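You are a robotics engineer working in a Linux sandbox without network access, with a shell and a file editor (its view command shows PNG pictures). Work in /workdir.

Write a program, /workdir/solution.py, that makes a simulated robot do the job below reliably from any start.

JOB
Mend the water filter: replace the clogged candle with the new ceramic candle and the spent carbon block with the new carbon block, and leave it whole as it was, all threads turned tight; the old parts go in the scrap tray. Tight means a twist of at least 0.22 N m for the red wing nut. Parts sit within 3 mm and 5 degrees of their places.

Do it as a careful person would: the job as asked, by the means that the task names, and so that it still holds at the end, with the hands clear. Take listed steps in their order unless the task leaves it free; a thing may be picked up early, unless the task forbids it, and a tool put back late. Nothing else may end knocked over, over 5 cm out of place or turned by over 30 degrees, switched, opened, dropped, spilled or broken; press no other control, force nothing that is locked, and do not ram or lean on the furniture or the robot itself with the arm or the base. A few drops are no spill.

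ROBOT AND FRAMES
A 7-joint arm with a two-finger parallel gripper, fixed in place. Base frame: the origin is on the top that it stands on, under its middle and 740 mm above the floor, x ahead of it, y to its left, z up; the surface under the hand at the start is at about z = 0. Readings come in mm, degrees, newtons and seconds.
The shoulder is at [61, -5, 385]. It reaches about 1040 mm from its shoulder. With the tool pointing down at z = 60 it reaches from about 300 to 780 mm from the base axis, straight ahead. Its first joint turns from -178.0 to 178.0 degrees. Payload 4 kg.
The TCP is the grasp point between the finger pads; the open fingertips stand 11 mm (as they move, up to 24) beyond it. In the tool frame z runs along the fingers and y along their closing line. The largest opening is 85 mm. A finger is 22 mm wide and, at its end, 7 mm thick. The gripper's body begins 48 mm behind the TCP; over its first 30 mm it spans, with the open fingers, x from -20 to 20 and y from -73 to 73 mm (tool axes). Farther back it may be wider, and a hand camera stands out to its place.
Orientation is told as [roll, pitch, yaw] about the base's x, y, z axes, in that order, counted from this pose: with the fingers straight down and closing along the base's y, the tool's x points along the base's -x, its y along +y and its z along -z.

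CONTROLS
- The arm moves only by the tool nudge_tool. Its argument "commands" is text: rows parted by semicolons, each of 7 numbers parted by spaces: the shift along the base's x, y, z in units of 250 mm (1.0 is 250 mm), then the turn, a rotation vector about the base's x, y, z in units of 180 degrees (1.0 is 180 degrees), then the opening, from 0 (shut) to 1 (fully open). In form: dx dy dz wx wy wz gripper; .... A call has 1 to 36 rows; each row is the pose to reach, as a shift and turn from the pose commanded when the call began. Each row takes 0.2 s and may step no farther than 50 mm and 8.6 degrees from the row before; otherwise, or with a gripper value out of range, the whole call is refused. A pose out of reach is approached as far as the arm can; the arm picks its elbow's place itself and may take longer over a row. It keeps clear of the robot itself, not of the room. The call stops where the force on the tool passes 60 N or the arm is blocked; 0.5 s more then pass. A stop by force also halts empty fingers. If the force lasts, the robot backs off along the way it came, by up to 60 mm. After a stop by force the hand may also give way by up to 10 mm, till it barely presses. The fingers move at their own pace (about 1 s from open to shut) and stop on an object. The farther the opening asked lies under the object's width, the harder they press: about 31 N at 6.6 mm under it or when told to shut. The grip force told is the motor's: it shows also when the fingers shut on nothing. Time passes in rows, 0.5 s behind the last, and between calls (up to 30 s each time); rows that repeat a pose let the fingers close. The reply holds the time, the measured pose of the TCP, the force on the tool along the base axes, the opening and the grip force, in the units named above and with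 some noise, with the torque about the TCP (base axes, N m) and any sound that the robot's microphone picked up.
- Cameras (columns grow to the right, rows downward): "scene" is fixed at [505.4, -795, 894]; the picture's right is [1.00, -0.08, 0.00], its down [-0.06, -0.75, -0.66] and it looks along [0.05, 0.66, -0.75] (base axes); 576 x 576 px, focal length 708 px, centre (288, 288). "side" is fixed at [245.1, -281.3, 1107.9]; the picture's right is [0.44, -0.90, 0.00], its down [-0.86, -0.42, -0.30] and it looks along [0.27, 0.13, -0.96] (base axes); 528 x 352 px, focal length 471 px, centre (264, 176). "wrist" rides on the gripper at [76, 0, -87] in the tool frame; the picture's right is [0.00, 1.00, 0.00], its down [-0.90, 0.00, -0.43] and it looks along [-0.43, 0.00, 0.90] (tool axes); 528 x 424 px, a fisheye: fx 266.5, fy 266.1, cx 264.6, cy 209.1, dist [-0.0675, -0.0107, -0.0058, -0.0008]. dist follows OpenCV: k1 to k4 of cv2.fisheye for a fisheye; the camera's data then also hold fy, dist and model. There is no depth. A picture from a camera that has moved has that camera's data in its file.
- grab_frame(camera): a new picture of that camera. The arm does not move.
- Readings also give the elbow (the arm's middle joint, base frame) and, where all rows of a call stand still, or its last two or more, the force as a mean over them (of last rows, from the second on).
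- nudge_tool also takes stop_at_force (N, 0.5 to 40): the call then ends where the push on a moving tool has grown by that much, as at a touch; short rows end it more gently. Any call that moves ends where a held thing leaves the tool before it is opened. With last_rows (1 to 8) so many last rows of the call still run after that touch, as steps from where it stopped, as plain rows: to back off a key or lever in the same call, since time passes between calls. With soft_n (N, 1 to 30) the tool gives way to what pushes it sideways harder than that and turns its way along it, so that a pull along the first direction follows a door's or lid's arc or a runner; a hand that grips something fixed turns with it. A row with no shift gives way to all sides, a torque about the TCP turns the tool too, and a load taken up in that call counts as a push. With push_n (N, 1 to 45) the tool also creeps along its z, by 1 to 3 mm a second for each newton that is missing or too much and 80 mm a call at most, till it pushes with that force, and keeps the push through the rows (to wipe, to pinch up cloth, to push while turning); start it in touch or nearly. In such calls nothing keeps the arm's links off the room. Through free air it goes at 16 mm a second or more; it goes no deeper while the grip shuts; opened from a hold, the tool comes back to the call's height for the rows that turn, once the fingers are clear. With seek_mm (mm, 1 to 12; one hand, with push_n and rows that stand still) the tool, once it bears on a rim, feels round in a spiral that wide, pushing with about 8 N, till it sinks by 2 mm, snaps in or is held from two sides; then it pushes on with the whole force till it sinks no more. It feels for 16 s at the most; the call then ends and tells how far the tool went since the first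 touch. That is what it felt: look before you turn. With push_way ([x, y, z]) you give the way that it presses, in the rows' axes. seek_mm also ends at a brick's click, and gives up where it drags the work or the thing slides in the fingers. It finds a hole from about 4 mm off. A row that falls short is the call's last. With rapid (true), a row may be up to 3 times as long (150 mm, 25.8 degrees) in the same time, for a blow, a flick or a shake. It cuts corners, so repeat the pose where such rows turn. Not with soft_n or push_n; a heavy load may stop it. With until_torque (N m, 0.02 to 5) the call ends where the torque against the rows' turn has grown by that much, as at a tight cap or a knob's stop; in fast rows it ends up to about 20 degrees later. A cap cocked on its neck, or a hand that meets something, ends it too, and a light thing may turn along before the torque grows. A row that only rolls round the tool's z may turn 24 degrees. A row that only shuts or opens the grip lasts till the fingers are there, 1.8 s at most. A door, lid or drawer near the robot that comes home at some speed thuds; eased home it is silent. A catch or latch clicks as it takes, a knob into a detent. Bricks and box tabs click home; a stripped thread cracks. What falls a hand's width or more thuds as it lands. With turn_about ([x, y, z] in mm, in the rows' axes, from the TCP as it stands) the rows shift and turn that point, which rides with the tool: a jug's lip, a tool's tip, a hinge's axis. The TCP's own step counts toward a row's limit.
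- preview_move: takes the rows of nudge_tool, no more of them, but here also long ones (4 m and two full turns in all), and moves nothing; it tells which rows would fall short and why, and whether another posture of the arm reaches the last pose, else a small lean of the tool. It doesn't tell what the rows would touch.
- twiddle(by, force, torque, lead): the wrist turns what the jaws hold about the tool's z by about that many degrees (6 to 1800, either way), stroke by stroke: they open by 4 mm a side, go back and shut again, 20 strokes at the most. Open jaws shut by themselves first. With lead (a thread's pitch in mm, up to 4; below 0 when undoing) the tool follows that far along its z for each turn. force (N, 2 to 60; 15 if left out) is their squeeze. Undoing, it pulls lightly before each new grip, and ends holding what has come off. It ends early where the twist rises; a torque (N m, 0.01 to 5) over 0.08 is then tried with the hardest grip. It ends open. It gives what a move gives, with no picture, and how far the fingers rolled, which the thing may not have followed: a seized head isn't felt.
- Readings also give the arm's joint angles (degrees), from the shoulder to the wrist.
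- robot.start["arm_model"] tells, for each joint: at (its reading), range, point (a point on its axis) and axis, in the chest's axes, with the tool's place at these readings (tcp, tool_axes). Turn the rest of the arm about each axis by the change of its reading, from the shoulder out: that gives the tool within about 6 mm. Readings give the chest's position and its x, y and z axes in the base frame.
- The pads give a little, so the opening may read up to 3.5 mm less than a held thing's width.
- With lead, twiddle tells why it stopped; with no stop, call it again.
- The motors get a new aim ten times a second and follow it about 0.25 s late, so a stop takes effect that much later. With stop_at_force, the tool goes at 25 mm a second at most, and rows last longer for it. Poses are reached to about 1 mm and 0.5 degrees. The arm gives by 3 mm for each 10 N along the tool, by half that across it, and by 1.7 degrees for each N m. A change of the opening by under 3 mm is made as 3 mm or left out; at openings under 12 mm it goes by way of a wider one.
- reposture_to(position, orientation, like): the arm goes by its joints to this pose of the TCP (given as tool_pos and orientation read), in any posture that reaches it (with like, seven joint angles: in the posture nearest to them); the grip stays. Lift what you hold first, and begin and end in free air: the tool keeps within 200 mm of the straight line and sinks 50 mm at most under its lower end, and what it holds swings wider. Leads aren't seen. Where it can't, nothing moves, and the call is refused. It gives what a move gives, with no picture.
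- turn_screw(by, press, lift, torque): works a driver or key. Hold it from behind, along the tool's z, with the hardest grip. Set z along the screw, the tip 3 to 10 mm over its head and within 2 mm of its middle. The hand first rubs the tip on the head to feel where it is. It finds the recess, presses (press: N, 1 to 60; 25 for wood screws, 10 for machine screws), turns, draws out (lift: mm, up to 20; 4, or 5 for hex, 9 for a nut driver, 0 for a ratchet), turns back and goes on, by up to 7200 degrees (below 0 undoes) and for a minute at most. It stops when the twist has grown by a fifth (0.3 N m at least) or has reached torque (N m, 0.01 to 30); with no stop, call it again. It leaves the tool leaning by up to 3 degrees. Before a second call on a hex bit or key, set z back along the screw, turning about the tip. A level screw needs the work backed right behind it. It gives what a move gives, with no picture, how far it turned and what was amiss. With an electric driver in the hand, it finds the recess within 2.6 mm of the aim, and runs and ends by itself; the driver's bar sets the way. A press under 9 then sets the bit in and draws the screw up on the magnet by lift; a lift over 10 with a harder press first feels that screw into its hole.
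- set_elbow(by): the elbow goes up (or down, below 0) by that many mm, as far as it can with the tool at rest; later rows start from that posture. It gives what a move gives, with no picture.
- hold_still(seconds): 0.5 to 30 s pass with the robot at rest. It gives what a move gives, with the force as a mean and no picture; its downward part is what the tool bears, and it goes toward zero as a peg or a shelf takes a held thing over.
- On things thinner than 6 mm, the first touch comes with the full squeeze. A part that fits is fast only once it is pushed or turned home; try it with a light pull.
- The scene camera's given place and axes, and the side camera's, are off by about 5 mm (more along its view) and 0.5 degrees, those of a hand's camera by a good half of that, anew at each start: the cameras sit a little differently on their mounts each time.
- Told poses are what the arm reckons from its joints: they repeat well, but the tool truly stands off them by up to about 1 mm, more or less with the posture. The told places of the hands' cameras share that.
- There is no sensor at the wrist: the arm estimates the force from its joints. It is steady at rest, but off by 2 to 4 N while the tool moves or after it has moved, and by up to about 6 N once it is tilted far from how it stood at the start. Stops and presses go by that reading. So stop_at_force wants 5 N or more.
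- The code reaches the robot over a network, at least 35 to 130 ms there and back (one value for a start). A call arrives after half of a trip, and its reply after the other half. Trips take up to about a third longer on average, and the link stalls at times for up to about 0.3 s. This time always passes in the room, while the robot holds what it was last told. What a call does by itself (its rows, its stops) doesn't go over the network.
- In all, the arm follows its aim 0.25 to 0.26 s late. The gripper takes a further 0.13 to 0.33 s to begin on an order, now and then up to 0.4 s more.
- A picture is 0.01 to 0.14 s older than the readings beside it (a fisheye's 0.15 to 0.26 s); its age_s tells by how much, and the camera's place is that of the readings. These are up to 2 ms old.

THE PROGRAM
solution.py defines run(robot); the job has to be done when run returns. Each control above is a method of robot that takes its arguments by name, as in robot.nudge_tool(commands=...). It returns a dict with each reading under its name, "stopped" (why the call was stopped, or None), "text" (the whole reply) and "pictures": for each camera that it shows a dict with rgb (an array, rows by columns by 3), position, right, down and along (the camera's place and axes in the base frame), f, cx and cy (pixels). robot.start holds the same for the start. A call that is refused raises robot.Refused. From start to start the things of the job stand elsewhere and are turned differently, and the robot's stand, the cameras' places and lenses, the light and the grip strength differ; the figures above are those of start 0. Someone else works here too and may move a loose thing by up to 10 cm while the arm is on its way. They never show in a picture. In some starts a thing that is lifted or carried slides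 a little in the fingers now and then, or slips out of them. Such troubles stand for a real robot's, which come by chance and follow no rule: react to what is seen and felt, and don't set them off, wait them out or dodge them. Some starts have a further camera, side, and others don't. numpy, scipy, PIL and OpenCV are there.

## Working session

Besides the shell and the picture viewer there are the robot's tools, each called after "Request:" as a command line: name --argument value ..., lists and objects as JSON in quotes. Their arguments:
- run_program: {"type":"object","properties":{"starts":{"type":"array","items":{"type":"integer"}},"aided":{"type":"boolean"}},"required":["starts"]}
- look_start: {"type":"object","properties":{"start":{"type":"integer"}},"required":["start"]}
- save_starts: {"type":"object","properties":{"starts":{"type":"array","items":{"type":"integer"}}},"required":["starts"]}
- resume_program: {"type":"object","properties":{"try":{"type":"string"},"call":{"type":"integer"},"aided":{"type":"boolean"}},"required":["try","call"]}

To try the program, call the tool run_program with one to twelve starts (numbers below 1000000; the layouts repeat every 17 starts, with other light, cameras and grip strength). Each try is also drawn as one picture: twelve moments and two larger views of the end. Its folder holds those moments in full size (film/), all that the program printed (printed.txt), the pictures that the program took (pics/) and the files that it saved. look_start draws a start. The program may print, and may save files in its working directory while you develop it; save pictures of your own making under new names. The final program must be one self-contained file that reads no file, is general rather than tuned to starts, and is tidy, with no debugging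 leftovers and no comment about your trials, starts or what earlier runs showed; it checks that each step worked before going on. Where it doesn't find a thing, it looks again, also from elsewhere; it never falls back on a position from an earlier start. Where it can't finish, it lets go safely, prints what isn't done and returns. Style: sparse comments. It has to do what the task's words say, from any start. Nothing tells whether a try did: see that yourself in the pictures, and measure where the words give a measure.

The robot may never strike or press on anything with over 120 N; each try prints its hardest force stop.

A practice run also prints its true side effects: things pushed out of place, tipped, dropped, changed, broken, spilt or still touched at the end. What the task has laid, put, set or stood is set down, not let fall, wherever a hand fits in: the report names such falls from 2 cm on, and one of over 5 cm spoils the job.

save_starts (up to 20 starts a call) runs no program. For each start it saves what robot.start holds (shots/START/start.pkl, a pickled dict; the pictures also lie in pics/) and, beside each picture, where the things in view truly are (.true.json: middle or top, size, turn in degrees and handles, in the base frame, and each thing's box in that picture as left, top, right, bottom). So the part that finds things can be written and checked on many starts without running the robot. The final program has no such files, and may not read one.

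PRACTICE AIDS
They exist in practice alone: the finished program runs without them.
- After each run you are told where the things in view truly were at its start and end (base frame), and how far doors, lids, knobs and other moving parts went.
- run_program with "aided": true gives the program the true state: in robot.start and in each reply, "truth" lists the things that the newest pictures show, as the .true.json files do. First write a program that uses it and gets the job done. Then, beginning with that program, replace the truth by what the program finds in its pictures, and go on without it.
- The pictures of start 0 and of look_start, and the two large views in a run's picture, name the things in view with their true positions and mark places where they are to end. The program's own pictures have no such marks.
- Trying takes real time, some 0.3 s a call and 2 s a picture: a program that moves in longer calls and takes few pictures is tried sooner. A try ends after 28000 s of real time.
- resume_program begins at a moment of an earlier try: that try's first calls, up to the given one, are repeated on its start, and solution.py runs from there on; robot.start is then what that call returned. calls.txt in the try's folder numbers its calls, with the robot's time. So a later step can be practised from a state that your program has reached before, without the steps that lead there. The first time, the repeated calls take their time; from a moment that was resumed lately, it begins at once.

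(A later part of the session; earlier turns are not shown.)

Request:
run_program --starts '[135,136,137,138,139,140]' --aided true

```text
start 135: the program ran to its end; ended at 2475 s after 1275 calls; force stops 0; side effects: twin old was dropped, not set down; picture: runs/029_start135/film.png
truly, at the start (base frame, mm): filter base middle [359.0, 366.0, 94.0], turned 105.0 degrees; new ceramic candle middle [135.0, 294.0, 55.0], turned 173.0 degrees; filter bell middle [382.0, 304.0, 98.0], turned 105.0 degrees; new carbon block middle [249.0, 132.0, 54.0], turned -55.0 degrees; filter bell middle [352.0, 414.0, 98.0], turned 105.0 degrees; clamp bar middle [367.0, 359.0, 163.0], turned 105.0 degrees; red wing nut middle [367.0, 359.0, 178.0], turned 105.0 degrees; clogged candle middle [382.0, 304.0, 85.0], turned 105.0 degrees; spent carbon block middle [352.0, 414.0, 84.0], turned 105.0 degrees; twin scrap top [516.0, 615.0, 4.0], turned 45.0 degrees; leaflet middle [-87.0, 417.0, 133.0], turned 49.0 degrees
truly, at the end (base frame, mm): filter base middle [359.0, 366.0, 94.0], turned 105.0 degrees; new ceramic candle middle [382.0, 304.0, 85.0], turned 169.0 degrees; filter bell middle [382.0, 304.0, 98.0], turned 105.0 degrees; new carbon block middle [352.0, 415.0, 84.0], turned -21.0 degrees; filter bell middle [352.0, 414.0, 98.0], turned -166.0 degrees; clamp bar middle [367.0, 359.0, 163.0], turned 105.0 degrees; red wing nut middle [440.0, 235.0, 9.0], turned 49.0 degrees; clogged candle middle [529.0, 637.0, 25.0], turned 140.0 degrees; spent carbon block middle [500.0, 400.0, 54.0], turned 144.0 degrees; twin scrap top [516.0, 615.0, 4.0], turned 45.0 degrees; scrap tray middle [516.0, 615.0, 18.0], turned 45.0 degrees
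[448] Stopped: it went wrong too often at take off the wing nut.
[949] Stopped: it went wrong too often at scrap the spent carbon block.
[1271] Lost: ['wing nut', 'spent carbon block']
sim 2475 s, real 2211 s

start 136: the program ran to its end; ended at 1328 s after 694 calls; force stops 0; side effects: twin bell on the floor; picture: runs/029_start136/film.png
truly, at the start (base frame, mm): filter base middle [614.0, -102.0, 94.0], turned -56.0 degrees; new ceramic candle middle [274.0, -116.0, 55.0], turned 129.0 degrees; filter bell middle [572.0, -51.0, 98.0], turned -56.0 degrees; new carbon block middle [454.0, 81.0, 54.0], turned 12.0 degrees; filter bell middle [636.0, -145.0, 98.0], turned -56.0 degrees; clamp bar middle [604.0, -98.0, 163.0], turned -56.0 degrees; red wing nut middle [604.0, -98.0, 178.0], turned -56.0 degrees; clogged candle middle [572.0, -51.0, 85.0], turned -56.0 degrees; spent carbon block middle [636.0, -145.0, 84.0], turned -56.0 degrees; twin scrap top [757.0, -375.0, 4.0], turned -45.0 degrees; leaflet middle [535.0, 298.0, 133.0], turned -48.0 degrees
truly, at the end (base frame, mm): filter base middle [614.0, -102.0, 94.0], turned -56.0 degrees; new ceramic candle middle [572.0, -51.0, 85.0], turned -127.0 degrees; filter bell middle [572.0, -51.0, 98.0], turned 87.0 degrees; new carbon block middle [636.0, -145.0, 84.0], turned 24.0 degrees; clamp bar middle [460.0, -188.0, 6.0], turned -25.0 degrees; red wing nut middle [480.0, -240.0, 9.0], turned -27.0 degrees; clogged candle middle [731.0, -382.0, 59.0], turned 157.0 degrees; spent carbon block middle [733.0, -311.0, 58.0], turned 75.0 degrees; twin scrap top [758.0, -375.0, 4.0], turned -45.0 degrees; scrap tray middle [758.0, -375.0, 18.0], turned -45.0 degrees
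[690] Stopped: the carbon block's bell is not to be found at put back the carbon block's bell.
sim 1328 s, real 1297 s

start 137: the program ran to its end; ended at 1509 s after 863 calls; force stops 0; side effects: none; picture: runs/029_start137/film.png
truly, at the start (base frame, mm): filter base middle [347.0, -154.0, 94.0], turned -35.0 degrees; new ceramic candle middle [224.0, 13.0, 55.0], turned 37.0 degrees; filter bell middle [290.0, -121.0, 98.0], turned -35.0 degrees; new carbon block middle [238.0, 229.0, 54.0], turned 27.0 degrees; filter bell middle [383.0, -187.0, 98.0], turned -35.0 degrees; clamp bar middle [337.0, -154.0, 163.0], turned -35.0 degrees; red wing nut middle [337.0, -154.0, 178.0], turned -35.0 degrees; clogged candle middle [290.0, -121.0, 85.0], turned -35.0 degrees; spent carbon block middle [383.0, -187.0, 84.0], turned -35.0 degrees; twin scrap top [615.0, -304.0, 4.0], turned -45.0 degrees; scrap tray middle [615.0, -304.0, 18.0], turned -45.0 degrees
truly, at the end (base frame, mm): filter base middle [347.0, -154.0, 94.0], turned -36.0 degrees; new ceramic candle middle [290.0, -121.0, 85.0], turned 107.0 degrees; filter bell middle [290.0, -122.0, 98.0], turned -45.0 degrees; new carbon block middle [383.0, -187.0, 84.0], turned -81.0 degrees; filter bell middle [382.0, -188.0, 97.0], turned -23.0 degrees; clamp bar middle [337.0, -155.0, 163.0], turned -35.0 degrees; red wing nut middle [337.0, -154.0, 178.0], turned 79.0 degrees; clogged candle middle [590.0, -277.0, 59.0], turned -93.0 degrees; spent carbon block middle [656.0, -339.0, 58.0], turned -149.0 degrees; twin scrap top [623.0, -308.0, 4.0], turned -44.0 degrees; scrap tray middle [623.0, -308.0, 18.0], turned -44.0 degrees
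[863] Lost: []
sim 1509 s, real 1520 s

start 138: the program ran to its end; ended at 1772 s after 966 calls; force stops 0; side effects: none; picture: runs/029_start138/film.png
truly, at the start (base frame, mm): filter base middle [452.0, -273.0, 94.0], turned -27.0 degrees; new ceramic candle middle [294.0, -97.0, 55.0], turned 134.0 degrees; filter bell middle [391.0, -248.0, 98.0], turned -27.0 degrees; new carbon block middle [630.0, -166.0, 54.0], turned 167.0 degrees; filter bell middle [493.0, -301.0, 98.0], turned -27.0 degrees; clamp bar middle [442.0, -274.0, 163.0], turned -27.0 degrees; red wing nut middle [442.0, -274.0, 178.0], turned -27.0 degrees; clogged candle middle [391.0, -248.0, 85.0], turned -27.0 degrees; spent carbon block middle [493.0, -301.0, 84.0], turned -27.0 degrees; twin scrap top [721.0, -410.0, 4.0], turned -45.0 degrees
truly, at the end (base frame, mm): filter base middle [452.0, -273.0, 94.0], turned -27.0 degrees; new ceramic candle middle [392.0, -248.0, 85.0], turned 6.0 degrees; filter bell middle [391.0, -248.0, 98.0], turned 66.0 degrees; new carbon block middle [492.0, -301.0, 84.0], turned 129.0 degrees; filter bell middle [492.0, -301.0, 97.0], turned -27.0 degrees; clamp bar middle [442.0, -275.0, 163.0], turned -27.0 degrees; red wing nut middle [442.0, -274.0, 178.0], turned -88.0 degrees; clogged candle middle [682.0, -368.0, 59.0], turned -13.0 degrees; spent carbon block middle [742.0, -461.0, 58.0], turned 68.0 degrees; twin scrap top [724.0, -412.0, 4.0], turned -45.0 degrees; scrap tray middle [724.0, -412.0, 18.0], turned -45.0 degrees
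[961] Lost: []
sim 1772 s, real 1781 s

start 139: the program ran to its end; ended at 1566 s after 882 calls; force stops 0; side effects: none; picture: runs/029_start139/film.png
truly, at the start (base frame, mm): filter base middle [621.0, -186.0, 94.0], turned -36.0 degrees; new ceramic candle middle [442.0, -192.0, 55.0], turned 84.0 degrees; filter bell middle [564.0, -153.0, 98.0], turned -36.0 degrees; new carbon block middle [432.0, 121.0, 54.0], turned -74.0 degrees; filter bell middle [657.0, -220.0, 98.0], turned -36.0 degrees; clamp bar middle [610.0, -187.0, 163.0], turned -36.0 degrees; red wing nut middle [610.0, -187.0, 178.0], turned -36.0 degrees; clogged candle middle [564.0, -153.0, 85.0], turned -36.0 degrees; spent carbon block middle [657.0, -220.0, 84.0], turned -36.0 degrees; twin scrap top [792.0, -410.0, 4.0], turned -45.0 degrees
truly, at the end (base frame, mm): filter base middle [621.0, -186.0, 94.0], turned -36.0 degrees; new ceramic candle middle [564.0, -153.0, 85.0], turned 108.0 degrees; filter bell middle [564.0, -154.0, 98.0], turned 36.0 degrees; new carbon block middle [656.0, -220.0, 84.0], turned 25.0 degrees; filter bell middle [656.0, -220.0, 97.0], turned -36.0 degrees; clamp bar middle [611.0, -187.0, 163.0], turned -36.0 degrees; red wing nut middle [610.0, -187.0, 178.0], turned -101.0 degrees; clogged candle middle [847.0, -415.0, 25.0], turned 31.0 degrees; spent carbon block middle [748.0, -399.0, 58.0], turned 30.0 degrees; twin scrap top [792.0, -416.0, 4.0], turned -45.0 degrees; scrap tray middle [792.0, -416.0, 18.0], turned -45.0 degrees
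[882] Lost: []
sim 1566 s, real 1607 s

start 140: the program ran to its end; ended at 2877 s after 1099 calls; force stops 0; side effects: none; picture: runs/029_start140/film.png
truly, at the start (base frame, mm): filter base middle [494.0, -206.0, 94.0], turned -67.0 degrees; new ceramic candle middle [596.0, 40.0, 55.0], turned 23.0 degrees; filter bell middle [463.0, -148.0, 98.0], turned -67.0 degrees; new carbon block middle [379.0, -27.0, 54.0], turned 76.0 degrees; filter bell middle [508.0, -253.0, 98.0], turned -67.0 degrees; clamp bar middle [485.0, -200.0, 163.0], turned -67.0 degrees; red wing nut middle [485.0, -200.0, 178.0], turned -67.0 degrees; clogged candle middle [463.0, -148.0, 85.0], turned -67.0 degrees; spent carbon block middle [508.0, -253.0, 84.0], turned -67.0 degrees; twin scrap top [757.0, -375.0, 4.0], turned -45.0 degrees; leaflet middle [638.0, 295.0, 133.0], turned -48.0 degrees
truly, at the end (base frame, mm): 
[661] Stopped: it went wrong too often at take off the candle's bell.
[1099] Lost: ["candle's bell"]
sim 2877 s, real 2463 s
```

```bash
cd /workdir && for s in 135 136 137 138 139 140; do echo "== $s"; grep -h "LANDED\|RESULT\|Setback\|Stopped\|REFUSED" runs/029_start$s/debug.txt | cut -c1-150 | awk '{$2="";print}' | uniq -c -f1 | cut -c6- | head -42; done
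```

```text
== 135
 1 1  REFUSED reposture_to {'position': [63.182870091228104, 479.98944711106134, 400.0], 'orientation': [0.0, 12.000000000000004, -90.37992991545
 1 45  REFUSED reposture_to {'position': [120.49194155668148, 298.5256642822716, 247.0845735735112], 'orientation': [6.3611093629270335e-15, -
 1 66  REFUSED reposture_to {'position': [134.05513099614353, 185.17112946523767, 200.54482671904336], 'orientation': [1.2722218725854067e-14,
 1 148  Setback: the wing nut slipped out.
 1 153  LANDED wing nut ([501.0, 256.0, 7.0], 124, [-6.0, 19.0]) base [-135.0, -103.0, 7.0]
 1 168  RESULT wing nut ok [500.9, 256.0, 6.2] 124 ([501.0, 256.0, 7.0], 124)
11 180  Setback: the fingers missed the wing nut.
 1 448  Stopped: it went wrong too often at take off the wing nut.
 1 463  Setback: the clamp bar slipped out.
 1 467  LANDED clamp bar ([549.0, 266.0, 6.0], 0, [0.0, 12.0]) base [-137.0, -152.0, 6.0]
 1 483  RESULT clamp bar ok [549.1, 266.2, 6.0] 0 ([549.0, 266.0, 6.0], 0)
 1 526  Setback: the carbon block's bell slipped out.
 1 529  LANDED carbon block's bell ([330.0, 506.0, 48.0], 111, [-11.0, 107.0]) base [151.0, -3.0, 48.0]
 1 546  RESULT carbon block's bell ok [329.3, 506.6, 47.5] 112 ([330.0, 506.0, 48.0], 111)
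 1 592  Setback: the clogged candle slipped out.
 1 597  LANDED clogged candle ([529.0, 637.0, 25.0], 91, [-5.0, 55.0]) base [226.0, -229.0, 25.0]
 1 612  RESULT clogged candle ok [528.4, 635.8, 24.3] 90 ([529.0, 637.0, 25.0], 91)
 1 658  Setback: the spent carbon block slipped out.
 1 663  LANDED spent carbon block ([497.0, 400.0, 54.0], 0, [0.0, 107.0]) base [6.0, -136.0, 54.0]
 1 678  RESULT spent carbon block ok [496.7, 400.2, 53.5] 0 ([497.0, 400.0, 54.0], 0)
 1 747  Setback: the spent carbon block hangs too loosely.
 1 949  Stopped: it went wrong too often at scrap the spent carbon block.
 1 970  Setback: the new carbon block hangs too loosely.
 1 980  REFUSED reposture_to {'position': [135.9940595224457, 184.78295193452902, 200.54482671904336], 'orientation': [1.2722218725854067e-14,
 1 1008  Setback: the new carbon block slipped out.
 1 1012  LANDED new carbon block ([277.0, 241.0, 20.0], 90, [-8.0, 49.0]) base [-91.0, 118.0, 20.0]
 1 1032  RESULT new carbon block ok [276.8, 240.3, 20.4] 90 ([277.0, 241.0, 20.0], 90)
 1 1046  Setback: the new carbon block slipped out.
 1 1130  Setback: the carbon block's bell slipped out.
 1 1134  LANDED carbon block's bell ([205.0, 653.0, 30.0], 90, [1.0, 59.0]) base [326.0, 80.0, 30.0]
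 1 1150  RESULT carbon block's bell ok [204.6, 653.0, 29.9] 90 ([205.0, 653.0, 30.0], 90)
 1 1223  Setback: the clamp bar slipped out.
 1 1228  LANDED clamp bar ([546.0, 281.0, 6.0], 180, [0.0, 12.0]) base [-122.0, -153.0, 6.0]
 1 1244  RESULT clamp bar ok [546.0, 281.1, 6.0] 0 ([546.0, 281.0, 6.0], 180)
== 136
 1 160  Setback: the clamp bar slipped out.
 1 164  LANDED clamp bar ([460.0, -187.0, 6.0], 180, [0.0, 12.0]) base [-7.0, -169.0, 6.0]
 1 180  RESULT clamp bar ok [459.9, -187.6, 6.0] 0 ([460.0, -187.0, 6.0], 180)
 1 196  Setback: the candle's bell slipped out.
 1 201  LANDED candle's bell None base None
 1 216  RESULT candle's bell WRONG [534.4, -164.6, 46.1] 109 None
 1 287  Setback: the clogged candle slipped out.
 1 291  LANDED clogged candle ([794.0, 49.0, 21.0], 91, [-9.0, 51.0]) base [-15.0, 240.0, 21.0]
 1 313  RESULT clogged candle ok [793.5, 49.3, 20.3] 90 ([794.0, 49.0, 21.0], 91)
 1 342  REFUSED reposture_to {'position': [749.0043009949238, -360.4472717858144, 192.5845735735112], 'orientation': [6.3611093629270335e-1
 1 350  REFUSED reposture_to {'position': [646.6513931309096, -314.32469897266543, 147.04482671904336], 'orientation': [1.2722218725854067e
 1 359  REFUSED reposture_to {'position': [741.746254719536, -373.9935917943326, 192.5845735735112], 'orientation': [7.156248033292914e-15,
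 1 370  REFUSED reposture_to {'position': [718.2911280783683, -388.05839459431377, 147.05461595277933], 'orientation': [1.4429688349468033, 79.88
 1 403  Setback: the new candle slipped out.
 1 407  LANDED new candle ([572.0, -51.0, 85.0], 0, [30.0, 140.0]) base [-57.0, 0.0, 85.0]
 1 422  RESULT new candle ok [571.3, -51.2, 84.5] 0 ([572.0, -51.0, 85.0], 0)
 1 517  Setback: the carbon block's bell slipped out.
 1 520  LANDED carbon block's bell ([170.0, -471.0, -629.0], 64, [-697.0, -562.0]) base [66.0, -568.0, -629.0]
 1 690  RESULT carbon block's bell WRONG [635.7, -145.7, 256.5] 0 ([170.0, -471.0, -629.0], 64)
 1 690  Stopped: the carbon block's bell is not to be found at put back the carbon block's bell.
== 137
 1 135  Setback: the wing nut slipped out.
 1 139  LANDED wing nut ([704.0, -136.0, 9.0], 0, [0.0, 18.0]) base [289.0, 228.0, 9.0]
 1 155  RESULT wing nut ok [704.0, -135.8, 9.0] 0 ([704.0, -136.0, 9.0], 0)
 1 223  Setback: the carbon block's bell slipped out.
 1 227  LANDED carbon block's bell ([326.0, -262.0, 48.0], 112, [-4.0, 100.0]) base [54.0, -94.0, 48.0]
 1 242  RESULT carbon block's bell ok [326.4, -261.9, 47.8] 112 ([326.0, -262.0, 48.0], 112)
 1 284  Setback: the clogged candle slipped out.
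 1 288  LANDED clogged candle ([636.0, -383.0, 43.0], 69, [-3.0, 88.0]) base [377.0, -12.0, 43.0]
 1 303  RESULT clogged candle ok [635.2, -382.2, 43.4] 69 ([636.0, -383.0, 43.0], 69)
 1 451  Setback: the candle's bell slipped out.
 1 454  LANDED candle's bell ([402.0, -365.0, 68.0], 0, [0.0, 135.0]) base [176.0, -134.0, 68.0]
 1 470  RESULT candle's bell ok [401.8, -364.8, 67.5] 0 ([402.0, -365.0, 68.0], 0)
 1 514  Setback: the carbon block's bell slipped out.
 1 518  LANDED carbon block's bell ([207.0, -416.0, 30.0], 90, [-8.0, 68.0]) base [46.0, -288.0, 30.0]
 1 534  RESULT carbon block's bell ok [210.8, -415.9, 29.9] 90 ([211.0, -415.0, 30.0], 90)
 1 603  Setback: the clamp bar slipped out.
== 138
 1 138  Setback: the wing nut slipped out.
 1 143  LANDED wing nut ([476.0, -446.0, 8.0], 95, [-7.0, 22.0]) base [108.0, -138.0, 8.0]
 1 158  RESULT wing nut ok [477.2, -445.3, 8.1] 92 ([476.0, -446.0, 8.0], 95)
 1 170  Setback: the fingers missed the wing nut.
 1 240  Setback: the clamp bar slipped out.
 1 245  LANDED clamp bar ([397.0, -405.0, 6.0], 180, [0.0, 12.0]) base [19.0, -137.0, 6.0]
 1 261  RESULT clamp bar ok [397.6, -404.6, 6.0] 0 ([397.0, -405.0, 6.0], 180)
 1 278  Setback: the candle's bell slipped out.
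 1 282  LANDED candle's bell ([462.0, -185.0, 48.0], 111, [-12.0, 107.0]) base [-23.0, 89.0, 48.0]
 1 301  RESULT candle's bell ok [462.5, -184.6, 48.0] 112 ([462.0, -185.0, 48.0], 111)
 1 421  Setback: the spent carbon block slipped out.
 1 425  LANDED spent carbon block ([624.0, -209.0, 20.0], 90, [-8.0, 49.0]) base [132.0, 141.0, 20.0]
 1 441  RESULT spent carbon block ok [624.7, -208.1, 20.4] 90 ([624.0, -209.0, 20.0], 90)
 1 501  REFUSED reposture_to {'position': [730.3134603350934, -461.2027920514332, 145.32265248401427], 'orientation': [124.79718179278485, 89.825
 1 512  REFUSED reposture_to {'position': [665.6089603711349, -303.5866236633018, 309.6968560968043], 'orientation': [1.2722218725854067e-14,
 1 525  REFUSED reposture_to {'position': [717.8890972961223, -396.01766839125673, 192.5845735735112], 'orientation': [6.3611093629270335e-
 1 539  REFUSED reposture_to {'position': [709.8319648039221, -409.1044799781936, 192.5845735735112], 'orientation': [7.156248033292914e-15
 1 552  REFUSED reposture_to {'position': [759.95397919121, -696.3042345332545, 216.2262152796133], 'orientation': [-65.97827442591165, 25.265932
 1 579  Setback: the new carbon block slipped out.
 1 584  LANDED new carbon block ([609.0, -201.0, 54.0], 0, [0.0, 107.0]) base [115.0, 141.0, 54.0]
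 1 603  RESULT new carbon block ok [609.9, -200.0, 53.5] 0 ([609.0, -201.0, 54.0], 0)
 1 702  Setback: the clamp bar slipped out.
 1 706  LANDED clamp bar ([408.0, -399.0, 6.0], 180, [0.0, 12.0]) base [26.0, -127.0, 6.0]
 1 722  RESULT clamp bar ok [408.2, -398.3, 6.0] 0 ([408.0, -399.0, 6.0], 180)
== 139
 1 166  Setback: the clamp bar slipped out.
 1 171  LANDED clamp bar ([591.0, -87.0, 6.0], 180, [0.0, 12.0]) base [-74.0, 69.0, 6.0]
 1 188  RESULT clamp bar ok [591.3, -87.3, 6.0] 0 ([591.0, -87.0, 6.0], 180)
 1 203  Setback: the candle's bell slipped out.
 1 206  LANDED candle's bell ([502.0, -83.0, 48.0], 112, [-9.0, 105.0]) base [-149.0, 20.0, 48.0]
 1 222  RESULT candle's bell ok [502.4, -82.9, 48.4] 112 ([502.0, -83.0, 48.0], 112)
 1 293  Setback: the clogged candle slipped out.
 1 297  LANDED clogged candle ([846.0, -414.0, 25.0], 91, [-5.0, 55.0]) base [324.0, -45.0, 25.0]
 1 313  RESULT clogged candle ok [845.9, -414.3, 24.3] 90 ([846.0, -414.0, 25.0], 91)
 1 356  Setback: the spent carbon block slipped out.
 1 361  LANDED spent carbon block ([882.0, -29.0, 20.0], 90, [-6.0, 46.0]) base [126.0, 288.0, 20.0]
 1 377  RESULT spent carbon block ok [881.5, -29.0, 20.4] 90 ([882.0, -29.0, 20.0], 90)
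 1 488  Setback: the candle's bell slipped out.
 1 492  LANDED candle's bell ([443.0, -153.0, 30.0], 90, [-3.0, 63.0]) base [-155.0, -71.0, 30.0]
 1 507  RESULT candle's bell ok [442.6, -153.9, 29.9] 90 ([443.0, -153.0, 30.0], 90)
 1 522  Setback: the candle's bell slipped out.
== 140
 1 160  Setback: the clamp bar slipped out.
 1 167  LANDED clamp bar None base None
 1 182  RESULT clamp bar WRONG [603.8, -51.2, 6.0] 0 None
 1 198  Setback: the candle's bell slipped out.
 1 203  LANDED candle's bell None base None
 1 238  RESULT candle's bell WRONG [168.3, 15.8, 29.9] 90 None
11 245  Setback: the hand met something on its way to the candle's bell.
 1 661  Stopped: it went wrong too often at take off the candle's bell.
 1 678  Setback: the carbon block's bell slipped out.
 1 684  LANDED carbon block's bell None base None
 1 702  RESULT carbon block's bell WRONG [418.4, -281.1, 48.4] 112 None
 1 775  Setback: the new candle slipped out.
 1 782  LANDED new candle None base None
 1 797  RESULT new candle WRONG [461.6, -147.7, 84.5] 0 None
 1 812  Setback: the spent carbon block slipped out.
 1 818  LANDED spent carbon block None base None
 1 835  RESULT spent carbon block WRONG [692.4, -147.9, 20.4] 90 None
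 1 878  Setback: the new carbon block slipped out.
 1 885  LANDED new carbon block None base None
 1 905  RESULT new carbon block WRONG [434.4, 22.0, 20.4] 90 None
 1 920  Setback: the new carbon block slipped out.
 1 926  LANDED new carbon block None base None
 1 943  RESULT new carbon block WRONG [484.9, 39.5, 20.4] 90 None
 1 1014  Setback: the carbon block's bell slipped out.
 1 1020  LANDED carbon block's bell None base None
 1 1047  RESULT carbon block's bell WRONG [303.6, -361.0, 29.9] 90 None
```

```bash
cd /workdir && ls && wc -l src/*.py && cat build.sh && cat src/a_geometry.py src/b_room.py
```

```text
build.sh
build1.sh
dev
pics
runs
shots
solution.py
src
src_v1
src_v2
src_v3
src_v4
start0
  411 src/a_geometry.py
  159 src/b_room.py
  232 src/c_hand.py
  418 src/c_view.py
  170 src/d_eyes.py
   95 src/d_plan.py
  331 src/e_job.py
 1816 total
cd /workdir; cat src/a_geometry.py src/b_room.py src/c_view.py src/c_hand.py src/d_plan.py src/d_eyes.py src/e_job.py > solution.py
[ -n "$1" ] && cat dev/spy.py >> solution.py
[ "$1" = fault ] && cat dev/fault.py >> solution.py
python3 -c "exec(open('solution.py').read())"
"""Mend the water filter: take it apart, swap candle and carbon block, and put it together again.

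Lengths are in mm and angles in degrees. Poses are 4x4 matrices in the base frame. A part's frame
lies in the middle of its foot, with z along its axis.
"""
import collections
import contextlib
import copy
import functools
import itertools

import cv2
import numpy as np
from scipy.ndimage import map_coordinates
from scipy.spatial.transform import Rotation


class Setback(Exception):
    """A step went wrong; look again and repeat it."""


class Slipped(Setback):
    """The held part has left the fingers."""


class NoWay(Setback):
    """The arm can't get there without touching something."""


class GiveUp(Exception):
    """The job cannot be finished."""


# ---------------------------------------------------------------- poses

def shift(x=0.0, y=0.0, z=0.0):
    T = np.eye(4)
    T[:3, 3] = x, y, z
    return T


def turn(axis, angle):
    c, s = np.cos(np.radians(angle)), np.sin(np.radians(angle))
    i, j = (axis + 1) % 3, (axis + 2) % 3
    T = np.eye(4)
    T[i, i], T[i, j], T[j, i], T[j, j] = c, -s, s, c
    return T


def rx(angle):
    return turn(0, angle)


def ry(angle):
    return turn(1, angle)


def rz(angle):
    return turn(2, angle)


def stack(turns, places):
    poses = np.tile(np.eye(4), (len(places), 1, 1))
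    poses[:, :3, :3], poses[:, :3, 3] = turns.as_matrix(), places
    return poses


def inv(T):
    return np.linalg.inv(T)


def apply(T, points):
    return np.asarray(points, float) @ T[:3, :3].T + T[:3, 3]


def norm(v):
    return np.linalg.norm(v, axis=-1)


def unit(v):
    return v / np.maximum(norm(v), 1e-9)[..., None]


def wrap(angle):
    return (angle + 180.0) % 360.0 - 180.0


def bearing(v):
    return np.degrees(np.arctan2(v[1], v[0]))


def lean(T):
    return np.degrees(np.arccos(np.clip(T[2, 2], -1, 1)))


def up(T, dz):
    return shift(z=dz) @ T


def pointing(heading, tilt=0.0):
    """Tool axes with the camera toward heading and the fingers leaning that way by tilt."""
    return rz(heading) @ ry(-tilt) @ rx(180)


# ---------------------------------------------------------------- arm

SHOULDER = np.array([60.0, 0.0, 385.0])
UPPER_ARM, FOREARM, WRIST_TO_TCP = 420.8, 314.4, 309.5
JOINT_LOW = np.array([-170, -120, -1, 12, -170, -113, -168])
JOINT_HIGH = np.array([170, 120, 1, 142, 170, 113, 168])


def joints_for(T):
    """Joint angles with the elbow up, or None if the pose is out of reach."""
    w = T[:3, 3] - T[:3, 2] * WRIST_TO_TCP - SHOULDER
    cos_elbow = (w @ w - UPPER_ARM ** 2 - FOREARM ** 2) / (2 * UPPER_ARM * FOREARM)
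    if abs(cos_elbow) > 1:
        return None
    elbow = np.degrees(np.arccos(cos_elbow))
    bend = bearing([UPPER_ARM + FOREARM * cos_elbow, FOREARM * np.sin(np.radians(elbow))])
    pan, lift = bearing(w), bearing([w[2], np.hypot(w[0], w[1])]) - bend
    M = ry(-lift - elbow) @ rz(-pan) @ T
    roll, pitch = bearing(M[:2, 2]), lean(M)
    if abs(roll) > 90:
        roll, pitch = wrap(roll + 180), -pitch
    spin = bearing((ry(-pitch) @ rz(-roll) @ M)[:2, 0])
    q = np.array([pan, lift, 0.0, elbow, -roll, pitch, wrap(180 - spin)])
    return q if np.all((q >= JOINT_LOW) & (q <= JOINT_HIGH)) else None


def tool_at(q):
    return (shift(*SHOULDER) @ rz(q[0]) @ ry(q[1]) @ rz(-q[2]) @ shift(z=UPPER_ARM) @ ry(q[3]) @ rz(-q[4])
            @ shift(z=FOREARM) @ ry(q[5]) @ rz(180 - q[6]) @ shift(z=WRIST_TO_TCP))


def azimuth(p):
    return bearing(p[:2] - SHOULDER[:2])


def fingertip(gap):
    return np.interp(gap, [26, 40, 58, 70, 85], [24, 22.5, 19.5, 17.5, 11])


def hand_balls(gap):
    """The hand as balls (x, y, z, radius) in the tool frame."""
    y, tip = gap / 2, fingertip(gap)
    side = [(x, y + 4, tip - back, 4) for x in (-7, 0, 7) for back in (4, 11, 19, 27, 35)]
    side += [(x, y + out, tip - back, 10) for x in (-8, 8) for out, back in ((10, 44), (22, 52))]
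    side += [(0, y / 2 + 40, tip / 2 - 62, 15), (0, 52, -78, 18), (0, 22, -69, 21), (-43, 10, -85, 18),
             (-43, 10, -112, 18), (62, 26, -145, 30)]
    middle = [(0, 0, -69, 21), (86, 0, -92, 21), (88, 0, -108, 18), (55, 0, -118, 15)]
    middle += [(0, 0, z, 44) for z in range(-112, -330, -30)]
    return np.array(side + [(x, -y, z, r) for x, y, z, r in side] + middle, float)


# ---------------------------------------------------------------- things

def box(x0, x1, y0, y1, z0, z1, corner=0.0):
    """A solid as middle, half sizes and the radius of its upright corners."""
    return (x0 + x1) / 2, (y0 + y1) / 2, (z0 + z1) / 2, (x1 - x0) / 2, (y1 - y0) / 2, (z1 - z0) / 2, corner


def rod(radius, z0, z1, x=0.0, y=0.0):
    return box(x - radius, x + radius, y - radius, y + radius, z0, z1, radius)


def distance_to(solids, points):
    solids = np.asarray(solids)[:, None]
    q = np.abs(points - solids[..., :3]) - solids[..., 3:6]
    a, b = q[..., 0] + solids[..., 6], q[..., 1] + solids[..., 6]
    flat = np.hypot(np.maximum(a, 0), np.maximum(b, 0)) + np.minimum(np.maximum(a, b), 0) - solids[..., 6]
    inside = np.minimum(np.maximum(flat, q[..., 2]), 0)
    return (np.hypot(np.maximum(flat, 0), np.maximum(q[..., 2], 0)) + inside).min(axis=0)


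EDGE = np.dtype([("point", float, 3), ("tangent", float, 3), ("faces", float, (2, 3)), ("marked", bool), ("colour", "U6")])


def circle(radius, z, x=0.0, sides=36):
    a = np.linspace(0, 2 * np.pi, sides, endpoint=False)
    return np.column_stack([x + radius * np.cos(a), radius * np.sin(a), np.full(sides, z)])


def oblong(x, y, z, corner=0.0):
    a = np.radians([[0, 30, 60, 90] if corner else [45]] + np.array([[0], [90], [180], [270]]))
    signs = np.array([[1, 1], [-1, 1], [-1, -1], [1, -1]])[:, None]
    flat = signs * (x - corner, y - corner) + corner * np.stack([np.cos(a), np.sin(a)], axis=-1)
    return np.column_stack([flat.reshape(-1, 2), np.full(a.size, z)])


def edge_points(a, b, faces, marked, colour, spacing):
    n = max(int(round(norm(b - a) / spacing)), 1)
    return [(a + (b - a) * (k + 0.5) / n, unit(b - a), faces, marked, colour) for k in range(n)]


def loft(rings, colours, marked=(), spacing=4.0):
    """Edge points of a shape through some rings, from its foot up; marked rings show as lines."""
    rings, colours = np.array(rings), np.broadcast_to(colours, len(rings))
    onward = np.roll(rings, -1, axis=1)
    sides = unit(np.cross((onward - rings)[:-1], np.diff(rings, axis=0)))
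    ends = np.broadcast_to([0.0, 0.0, 1.0], sides[:1].shape)
    faces, points = np.concatenate([-ends, sides, ends]), []
    for i, j in np.ndindex(rings.shape[:2]):
        points += edge_points(rings[i, j], onward[i, j], faces[i:i + 2, j], i in marked, colours[i], spacing)
        if i < len(sides):
            points += edge_points(rings[i, j], rings[i + 1, j], sides[i, [j - 1, j]], False, colours[i], spacing)
    return np.array(points, EDGE)


def lathe(profile, colours, marked=(), sides=36, spacing=4.0):
    return loft([circle(r, z, 0, sides) for r, z in profile], colours, marked, spacing)


def dome(radius, top, corner):
    """The profile of a rounded upper rim."""
    return [(radius - corner * (1 - np.cos(a)), top - corner * (1 - np.sin(a))) for a in np.radians([0, 22, 45, 68, 90])]


def line_on(ring, colour, facing=(0.0, 0.0, 1.0), spacing=4.0):
    """Edge points of a closed line on a flat face."""
    return np.array([p for a, b in zip(ring, np.roll(ring, -1, axis=0))
                     for p in edge_points(a, b, [facing, facing], True, colour, spacing)], EDGE)


def wing(side):
    spans = ((6, 10, 1.5), (6, 19, 8), (9.5, 20.5, 13.5), (13, 17.5, 18))
    rings = [oblong((outer - inner) / 2, 1.4, z) + ((outer + inner) / 2, 0, 0) for inner, outer, z in spans]
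    return loft(np.multiply(rings, (side, side, 1)), "red", spacing=2)


def raised(edges, dz):
    edges = edges.copy()
    edges["point"][:, 2] += dz
    return edges


def spots(colour, xs, ys, zs):
    """Places in or on a thing that show a colour."""
    return [(colour, point) for point in itertools.product(xs, ys, zs)]


def band(colour, radius, zs):
    return spots(colour, (-radius, radius), (-radius, radius), zs)


Hold = collections.namedtuple("Hold", "cost frame reach width opening")


def pinches(*places):
    """Holds from (cost, frame, reach, width), with the fingers wide or barely open.

    They close along the frame's y, and its origin lies by reach beyond the TCP.
    """
    return [Hold(cost + more, frame, reach, width, min(width + spare, 85.0))
            for cost, frame, reach, width in places for more, spare in ((0, 24), (45, 10))]


def pinches_at(width, usual, *others):
    return pinches((0, shift(z=usual), 0, width), *[(30 + 10 * k, shift(z=z), 8, width) for k, z in enumerate(others)])


PLATE_TOP, SOCKET, SPIGOT_TOP, ROD_TOP = 30.0, 57.0, 50.0, 187.0
BAR_SEAT, NUT_SEAT, THREAD_TOP, PITCH = 157.0, 169.0, 176.0, 1.25
TRAY_FLOOR = 4.0
ANY_WAY = tuple(range(0, 360, 15))


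class Thing:
    """solids give its bulk and screen what of it can't be seen through; edges and marks give its looks."""
    solids = screen = ()
    height = 0.0
    is_round = False

    def __init__(self, name, pose=None):
        self.name, self.pose = name, pose

    def distance(self, points):
        return distance_to(self.solids, apply(inv(self.pose), points))

    def middle(self, pose=None):
        return apply(self.pose if pose is None else pose, [0, 0, self.height / 2])

    def rests(self):
        """The ways in which it can lie on a top, with its middle over the origin."""
        return [np.eye(4)]


class Stand(Thing):
    solids = screen = (box(-108, 108, -135, 215, 85, 132), rod(115, 0, 90), rod(52, 130, 440, x=60),
                       rod(40, 130, 1200, x=-60, y=165))


class Base(Thing):
    screen = (box(-114, 114, -54, 54, 0, 30), rod(4, 30, ROD_TOP))
    solids = screen + tuple(rod(r, 0, top, x) for r, top in ((36, 39), (4, SPIGOT_TOP)) for x in (-SOCKET, SOCKET))
    solids += rod(7, 0, 130, 100, 42), box(92, 159, 33, 68, 92, 135), box(-141, -105, -6, 6, 8, 22)
    edges = np.concatenate([
        loft([oblong(113.8 - cut, 54.2 - cut, z, 5 - cut) for z, cut in ((0, 1.8), (1.8, 0), (28, 0), (29.8, 1.8))],
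             "blue", marked=[2], spacing=5),
        lathe([(4, PLATE_TOP), (4, ROD_TOP)], "any", marked=[1], sides=12, spacing=6)])
    marks = (spots("blue", (-100, -50, 0, 50, 100), (-45, 45), [25]) + spots("blue", (-100, 100), [0], [25])
             + spots("green", [SOCKET], (-10, 10), [130]) + spots("brown", [-SOCKET], [0], (70, 110)))


class Tray(Thing):
    solids = screen = (box(-101, -95, -76, 76, 0, 36), box(95, 101, -76, 76, 0, 36),
                       box(-101, 101, -76, -70, 0, 36), box(-101, 101, 70, 76, 0, 36))
    edges = loft([oblong(95, 72, 0, 10.5), oblong(100, 73.5, 34, 14.5)], "orange", spacing=8)
    marks = spots("orange", (-85, -40, 0, 40, 85), (-60, 0, 60), [15])


class Part(Thing):
    """A thing to be moved. Of its holds, the first is the usual one.

    slides and spins tell how far it may sink and turn between the pads without falling.
    It rests at the angles in lies, and may be left at those in tips where one move can't stand it up.
    """
    holds, headings, slides, spins, lies, tips = (), (0, 180), (0,), (0,), (90,), (90,)
    keeps_heading = False

    def __init__(self, name):
        super().__init__(name)
        self.hold = self.holds[0]

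    def standing(self):
        return lean(self.pose) < 20

    def turned(self, pose, rotation):
        """A pose turned about the part's middle."""
        return pose @ shift(z=self.height / 2) @ rotation @ shift(z=-self.height / 2)

    def tipped(self, angle):
        """The part tipped over onto a top, with its middle over the origin."""
        T = self.turned(np.eye(4), ry(angle) if self.is_round else rx(angle))
        return up(T, -apply(T, self.edges["point"])[:, 2].min())

    def rests(self):
        return [np.eye(4)] + [self.tipped(angle) for angle in self.lies]


class Cylinder(Part):
    width, headings, slides = 0.0, ANY_WAY, (0, 12, 24, 36)
    is_round = True

    def balls(self):
        r = self.width / 2
        return np.array([(0, 0, z, r * 1.1) for z in np.linspace(r * 0.8, self.height - r * 0.8, 6)])


class Candle(Cylinder):
    width, height = 40.0, 109.0
    holds = pinches_at(width, 84, 88, 55, 18)
    solids = screen = (rod(19.5, 0, 100), rod(13, 100, 108))
    edges = lathe([(20.3, 0), (20.3, 24), (20.3, 24.5)] + dome(20.3, 109, 11), "any", marked=[1])
    marks = band("pale", 10, (8, 30, 55, 80, 100))


class CloggedCandle(Candle):
    edges = lathe([(20.3, 0), (20.3, 25), (20.3, 25.5)] + dome(20.3, 107.5, 9), "any", marked=[1])
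    marks = band("brown", 10, (35, 57, 80, 100)) + band("pale", 10, [10])


class Block(Cylinder):
    width, height = 40.7, 107.0
    holds = pinches_at(width, 86, 92, 55, 15)
    solids = screen = (rod(20.4, 0, 107),)
    edges = lathe([(20.4, 0), (20.4, 24), (19.8, 24.5), (19.8, 95), (20.4, 95.5), (20.4, 106.3), (19.4, 107.3)],
                  ["green", "green", "any", "any", "green", "green", "green"], marked=[1, 4])
    marks = band("green", 10, (10, 100, 104)) + band("dark", 10, (42, 70))


class SpentBlock(Block):
    marks = band("green", 10, (10, 100, 104)) + band("grey", 10, (42, 70))


class Bell(Cylinder):
    width, height = 58.3, 135.0
    holds = pinches_at(width, 106, 110, 70, 22)
    screen = (rod(5, 127, 133),)
    solids = screen + (rod(29.5, 0, 127),)
    edges = np.concatenate([lathe([(29.9, 0)] + dome(29.9, 127, 4), "any"), lathe([(5.1, 127), (5.1, 133)], "blue", sides=16)])
    marks = band("blue", 1, (129, 131)) + band("glass", 16, (10, 45, 80, 110))
    keeps_heading = True


class Bar(Part):
    height, tips = 12.0, (25, 50)
    holds = pinches(*[(x + 4 * abs(skew), shift(x, 0, 6) @ rx(skew), 20, 26) for x in (0, 35, 65) for skew in (0, -15, 15)],
                    (60, shift(0, 7, 6) @ rx(-90), 20, 12))
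    solids = screen = (box(-76, 76, -13, 13, 0, 12),)
    edges = np.concatenate([loft([oblong(76, 13, 0), oblong(76, 13, 12)], "any", marked=[0, 1], spacing=3)]
                           + [line_on(circle(r, z, x, 16), "any", (0, 0, np.sign(z - 6)))
                              for x, r in ((-SOCKET, 6.1), (0, 4.4), (SOCKET, 6.1)) for z in (0, 12)])
    marks = spots("grey", (-70, -42, -20, 20, 42, 70), (-8, 8), (4, 8))
    keeps_heading = True

    def balls(self):
        return np.array([(x, y, 6, 7) for x in np.linspace(-70, 70, 13) for y in (-7, 7)])


class Nut(Part):
    height, spins, lies, tips = 18.0, (0, -11, 11, -22, 22), (95, -95, 124, -124), range(15, 121, 15)
    holds = pinches(*[(abs(skew), shift(z=6) @ rz(skew), 20, 15.2) for skew in (0, -25, 25)],
                    *[(60 + abs(skew), shift(z=13) @ rz(90 + skew), 17, 40.5) for skew in (0, -15, 15)])
    solids = screen = (rod(7.6, 0, 10), box(-20.5, 20.5, -2, 2, 4, 18))
    edges = np.concatenate([lathe([(8.2, 0), (7.8, 8.8)], "red", sides=20), line_on(circle(4.3, 8.8, 0, 12), "red"),
                            line_on(circle(4.3, 0, 0, 12), "red", (0, 0, -1)), wing(1), wing(-1)])
    marks = spots("red", (-16, 16), [0], (10, 15)) + spots("red", (-10, 10), [0], [5]) + spots("red", [0], (-6, 6), (2, 7))

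    def balls(self):
        return np.array([(0, 0, 8, 8), (-14, 0, 12, 7), (14, 0, 12, 7)], float)


# ---------------------------------------------------------------- the room

CELL, MAP_CORNER, MAP_SIZE = 10.0, np.array([-600.0, -1100.0]), (190, 220)
TALLEST = 275.0


def map_points():
    i, j = np.indices(MAP_SIZE)
    return np.stack([MAP_CORNER[0] + i * CELL, MAP_CORNER[1] + j * CELL, np.zeros(MAP_SIZE)], axis=-1)


def map_value(grid, points):
    at = (np.asarray(points)[..., :2] - MAP_CORNER) / CELL
    return map_coordinates(grid, [at[..., 0].ravel(), at[..., 1].ravel()], order=1, mode="nearest").reshape(at.shape[:-1])


def disc(radius):
    return cv2.getStructuringElement(cv2.MORPH_ELLIPSE, (2 * radius + 1, 2 * radius + 1))


def depth_in(region):
    return np.clip(cv2.distanceTransform(region, cv2.DIST_L2, 5) - 0.5, 0, 100) * CELL


def lowest_apart(cost, points, gap, count):
    """Indices of the cheapest points that lie at least gap apart."""
    cost, chosen = cost.copy(), []
    while len(chosen) < count and cost.min() < np.inf:
        chosen.append(np.argmin(cost))
        cost[norm(points - points[chosen[-1]]) < gap] = np.inf
    return chosen


class Room:
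    """Where the things are, where the table is bare and where something tall stands on it."""

    def __init__(self):
        self.stand, self.base, self.tray = Stand("stand", np.eye(4)), Base("filter base"), Tray("scrap tray")
        self.nut, self.bar = Nut("wing nut"), Bar("clamp bar")
        self.bells = [Bell("candle's bell"), Bell("carbon block's bell")]
        self.old = [CloggedCandle("clogged candle"), SpentBlock("spent carbon block")]
        self.new = [Candle("new candle"), Block("new carbon block")]
        self.parts = [self.nut, self.bar] + self.bells + self.old + self.new
        self.to_tall = np.full(MAP_SIZE, 1000.0)
        self.to_edge = np.full(MAP_SIZE, 1000.0)
        self.wall = np.array([0.0, 0.0, 1000.0])

    def things(self, skip=()):
        return [t for t in [self.stand, self.base, self.tray] + self.parts if t.pose is not None and t not in skip]

    def seat(self, part):
        """The pose that a part has in the whole filter."""
        if part is self.nut or part is self.bar:
            return self.base.pose @ shift(z=NUT_SEAT if part is self.nut else BAR_SEAT)
        side = next(group.index(part) for group in (self.bells, self.old, self.new) if part in group)
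        return self.base.pose @ shift(SOCKET * (2 * side - 1), 0, PLATE_TOP)

    def assemble(self, pose):
        """Note that the whole filter stands at a pose."""
        self.base.pose = pose
        for part in [self.nut, self.bar] + self.bells + self.old:
            part.pose = self.seat(part)

    def perches(self, part):
        """The poses in which a part can sit in the filter, home or not."""
        seat = self.seat(part)
        if part is self.nut:
            height = np.clip(part.pose[2, 3], NUT_SEAT, THREAD_TOP) - NUT_SEAT
            return [up(seat, height) @ rz(spin) for spin in range(0, 180, 20)]
        return [seat, up(seat, 8)] if part is self.bar else [seat]

    def rests_near(self, part, pose):
        """The poses in which a part would rest level about where it is in some pose."""
        middle = part.middle(pose)
        floor = {self.tray: TRAY_FLOOR, self.base: PLATE_TOP}.get(self.holder(middle), 0.0)
        return [shift(*middle[:2], floor) @ rz(bearing(pose[:2, 2 if part.is_round else 0])) @ rest for rest in part.rests()]

    def taken_by_twin(self, thing, pose):
        """Whether another part of about the same shape is known to be there."""
        twins = [part for part in self.things([thing]) if part.is_round and abs(part.height - thing.height) < 5]
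        return any(twin.distance(thing.middle(pose)[None])[0] < 0 for twin in twins)

    def holder(self, point):
        """The filter's base or the tray, if the point lies over it."""
        for thing, size in ((self.base, (114, 54)), (self.tray, (95, 70))):
            if thing.pose is not None and np.all(np.abs(apply(inv(thing.pose), point)[:2]) < size):
                return thing
        return None

    def move(self, thing, pose):
        """Note a thing's new pose; what lies in it goes along."""
        for part in self.things([self.stand, self.base, self.tray]):
            if self.holder(part.middle()) is thing:
                part.pose = pose @ inv(thing.pose) @ part.pose
        thing.pose = pose

    def map_table(self, views):
        points = map_points()
        bare, pale = np.zeros(MAP_SIZE, bool), np.zeros(MAP_SIZE, bool)
        for view in sorted(views, key=lambda view: view.fixed):
            steep = view.position[2] > 0.5 * norm(points - view.position)
            bare |= steep & (view.sample("wood", points) > 0.5) & ~(pale & view.fixed)
            pale |= steep & (view.sample("pale", points) > 0.5) & (not view.fixed)
        for thing in self.things():
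            if thing is self.tray:
                bare |= np.all(np.abs(apply(inv(thing.pose), points)[..., :2]) < (115, 90), axis=-1)
            else:
                above = points.reshape(-1, 3) + (0, 0, 100 if thing is self.stand else 15)
                bare |= thing.distance(above).reshape(MAP_SIZE) < 15
        bare = cv2.morphologyEx(bare.astype(np.uint8), cv2.MORPH_CLOSE, disc(3))
        bare = cv2.morphologyEx(bare, cv2.MORPH_OPEN, disc(2))
        _, labels = cv2.connectedComponents(bare)
        bare = (labels == np.argmax(np.bincount(labels[bare > 0]))).astype(np.uint8)
        table = cv2.fillConvexPoly(np.zeros_like(bare), cv2.convexHull(cv2.findNonZero(bare)), 1)
        tall = cv2.morphologyEx(pale.astype(np.uint8), cv2.MORPH_CLOSE, disc(5)) & (table - bare)
        tall = cv2.morphologyEx(tall, cv2.MORPH_OPEN, disc(3))
        self.to_edge, self.to_tall = depth_in(bare) - depth_in(1 - bare), depth_in(1 - tall)
        if tall.any():
            self.find_wall(points[table > 0, :2], np.median(points[tall > 0, :2], axis=0))

    def find_wall(self, table, leaflet):
        """The table's long side behind the leaflet is taken for a wall: a line a x + b y + c = 0."""
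        corners = cv2.boxPoints(cv2.minAreaRect(table.astype(np.float32))).astype(float)
        across = unit(min(corners[1] - corners[0], corners[2] - corners[1], key=norm))
        inward = across * np.sign(across @ (corners.mean(axis=0) - leaflet))
        self.wall = np.append(inward, -max((corners @ inward).min(), leaflet @ inward - 300) - 25)

    def clearances(self, poses, balls, skip=()):
        """Free space round the balls in each pose: a row for each thing, tall things, the wall and the table."""
        poses = np.asarray(poses)
        points = (np.einsum("nij,bj->nbi", poses[:, :3, :3], balls[:, :3]) + poses[:, None, :3, 3]).reshape(-1, 3)
        rows = [thing.distance(points) for thing in self.things(skip)]
        rows.append(np.hypot(map_value(self.to_tall, points), np.maximum(points[:, 2] - TALLEST, 0)))
        rows += [points[:, :2] @ self.wall[:2] + self.wall[2], points[:, 2]]
        return (np.reshape(rows, (len(rows), len(poses), -1)) - balls[:, 3]).min(axis=2)

    def free_spots(self, part, count):
        """Bare places to set a part down, with their costs, the best first."""
        points = map_points()[::2, ::2].reshape(-1, 3)
        reach = norm(points[:, :2] - SHOULDER[:2])
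        points, reach = points[(reach > 290) & (reach < 680)], reach[(reach > 290) & (reach < 680)]
        size = 76 if part is self.bar else 30
        others = [t.distance(points + (0, 0, z)) for t in self.things([part]) for z in (10, 100)]
        space = np.minimum(np.min(others, axis=0), map_value(self.to_tall, points) - 40) - size
        edge = map_value(self.to_edge, points) - size
        in_tray = np.all(np.abs(apply(inv(self.tray.pose), points)[:, :2]) < (100, 75), axis=-1)
        cost = (0.1 * norm(points[:, :2] - part.middle()[:2]) + 0.5 * np.maximum(95 - space, 0)
                + 0.4 * np.maximum(130 - edge, 0) + 0.3 * np.maximum(np.abs(reach - 490) - 130, 0))
        cost[(space < 25) | (edge < 30) | in_tray] = np.inf
        return [(cost[i], shift(*points[i])) for i in lowest_apart(cost, points, 70, count)]

    def tray_spots(self, part):
        """Free places on the tray's floor, with their costs."""
        others = [t for t in self.old if t is not part]
        places = [(0.1 * abs(abs(x) - 45) + 0.15 * abs(y), self.tray.pose @ shift(x, y, TRAY_FLOOR))
                  for x in (-45, 45, -60, 60, -15, 15) for y in (0, -28, 28)]
        return [(cost, T) for cost, T in places if all(t.distance(T[None, :3, 3] + (0, 0, 20))[0] > 42 for t in others)]
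```

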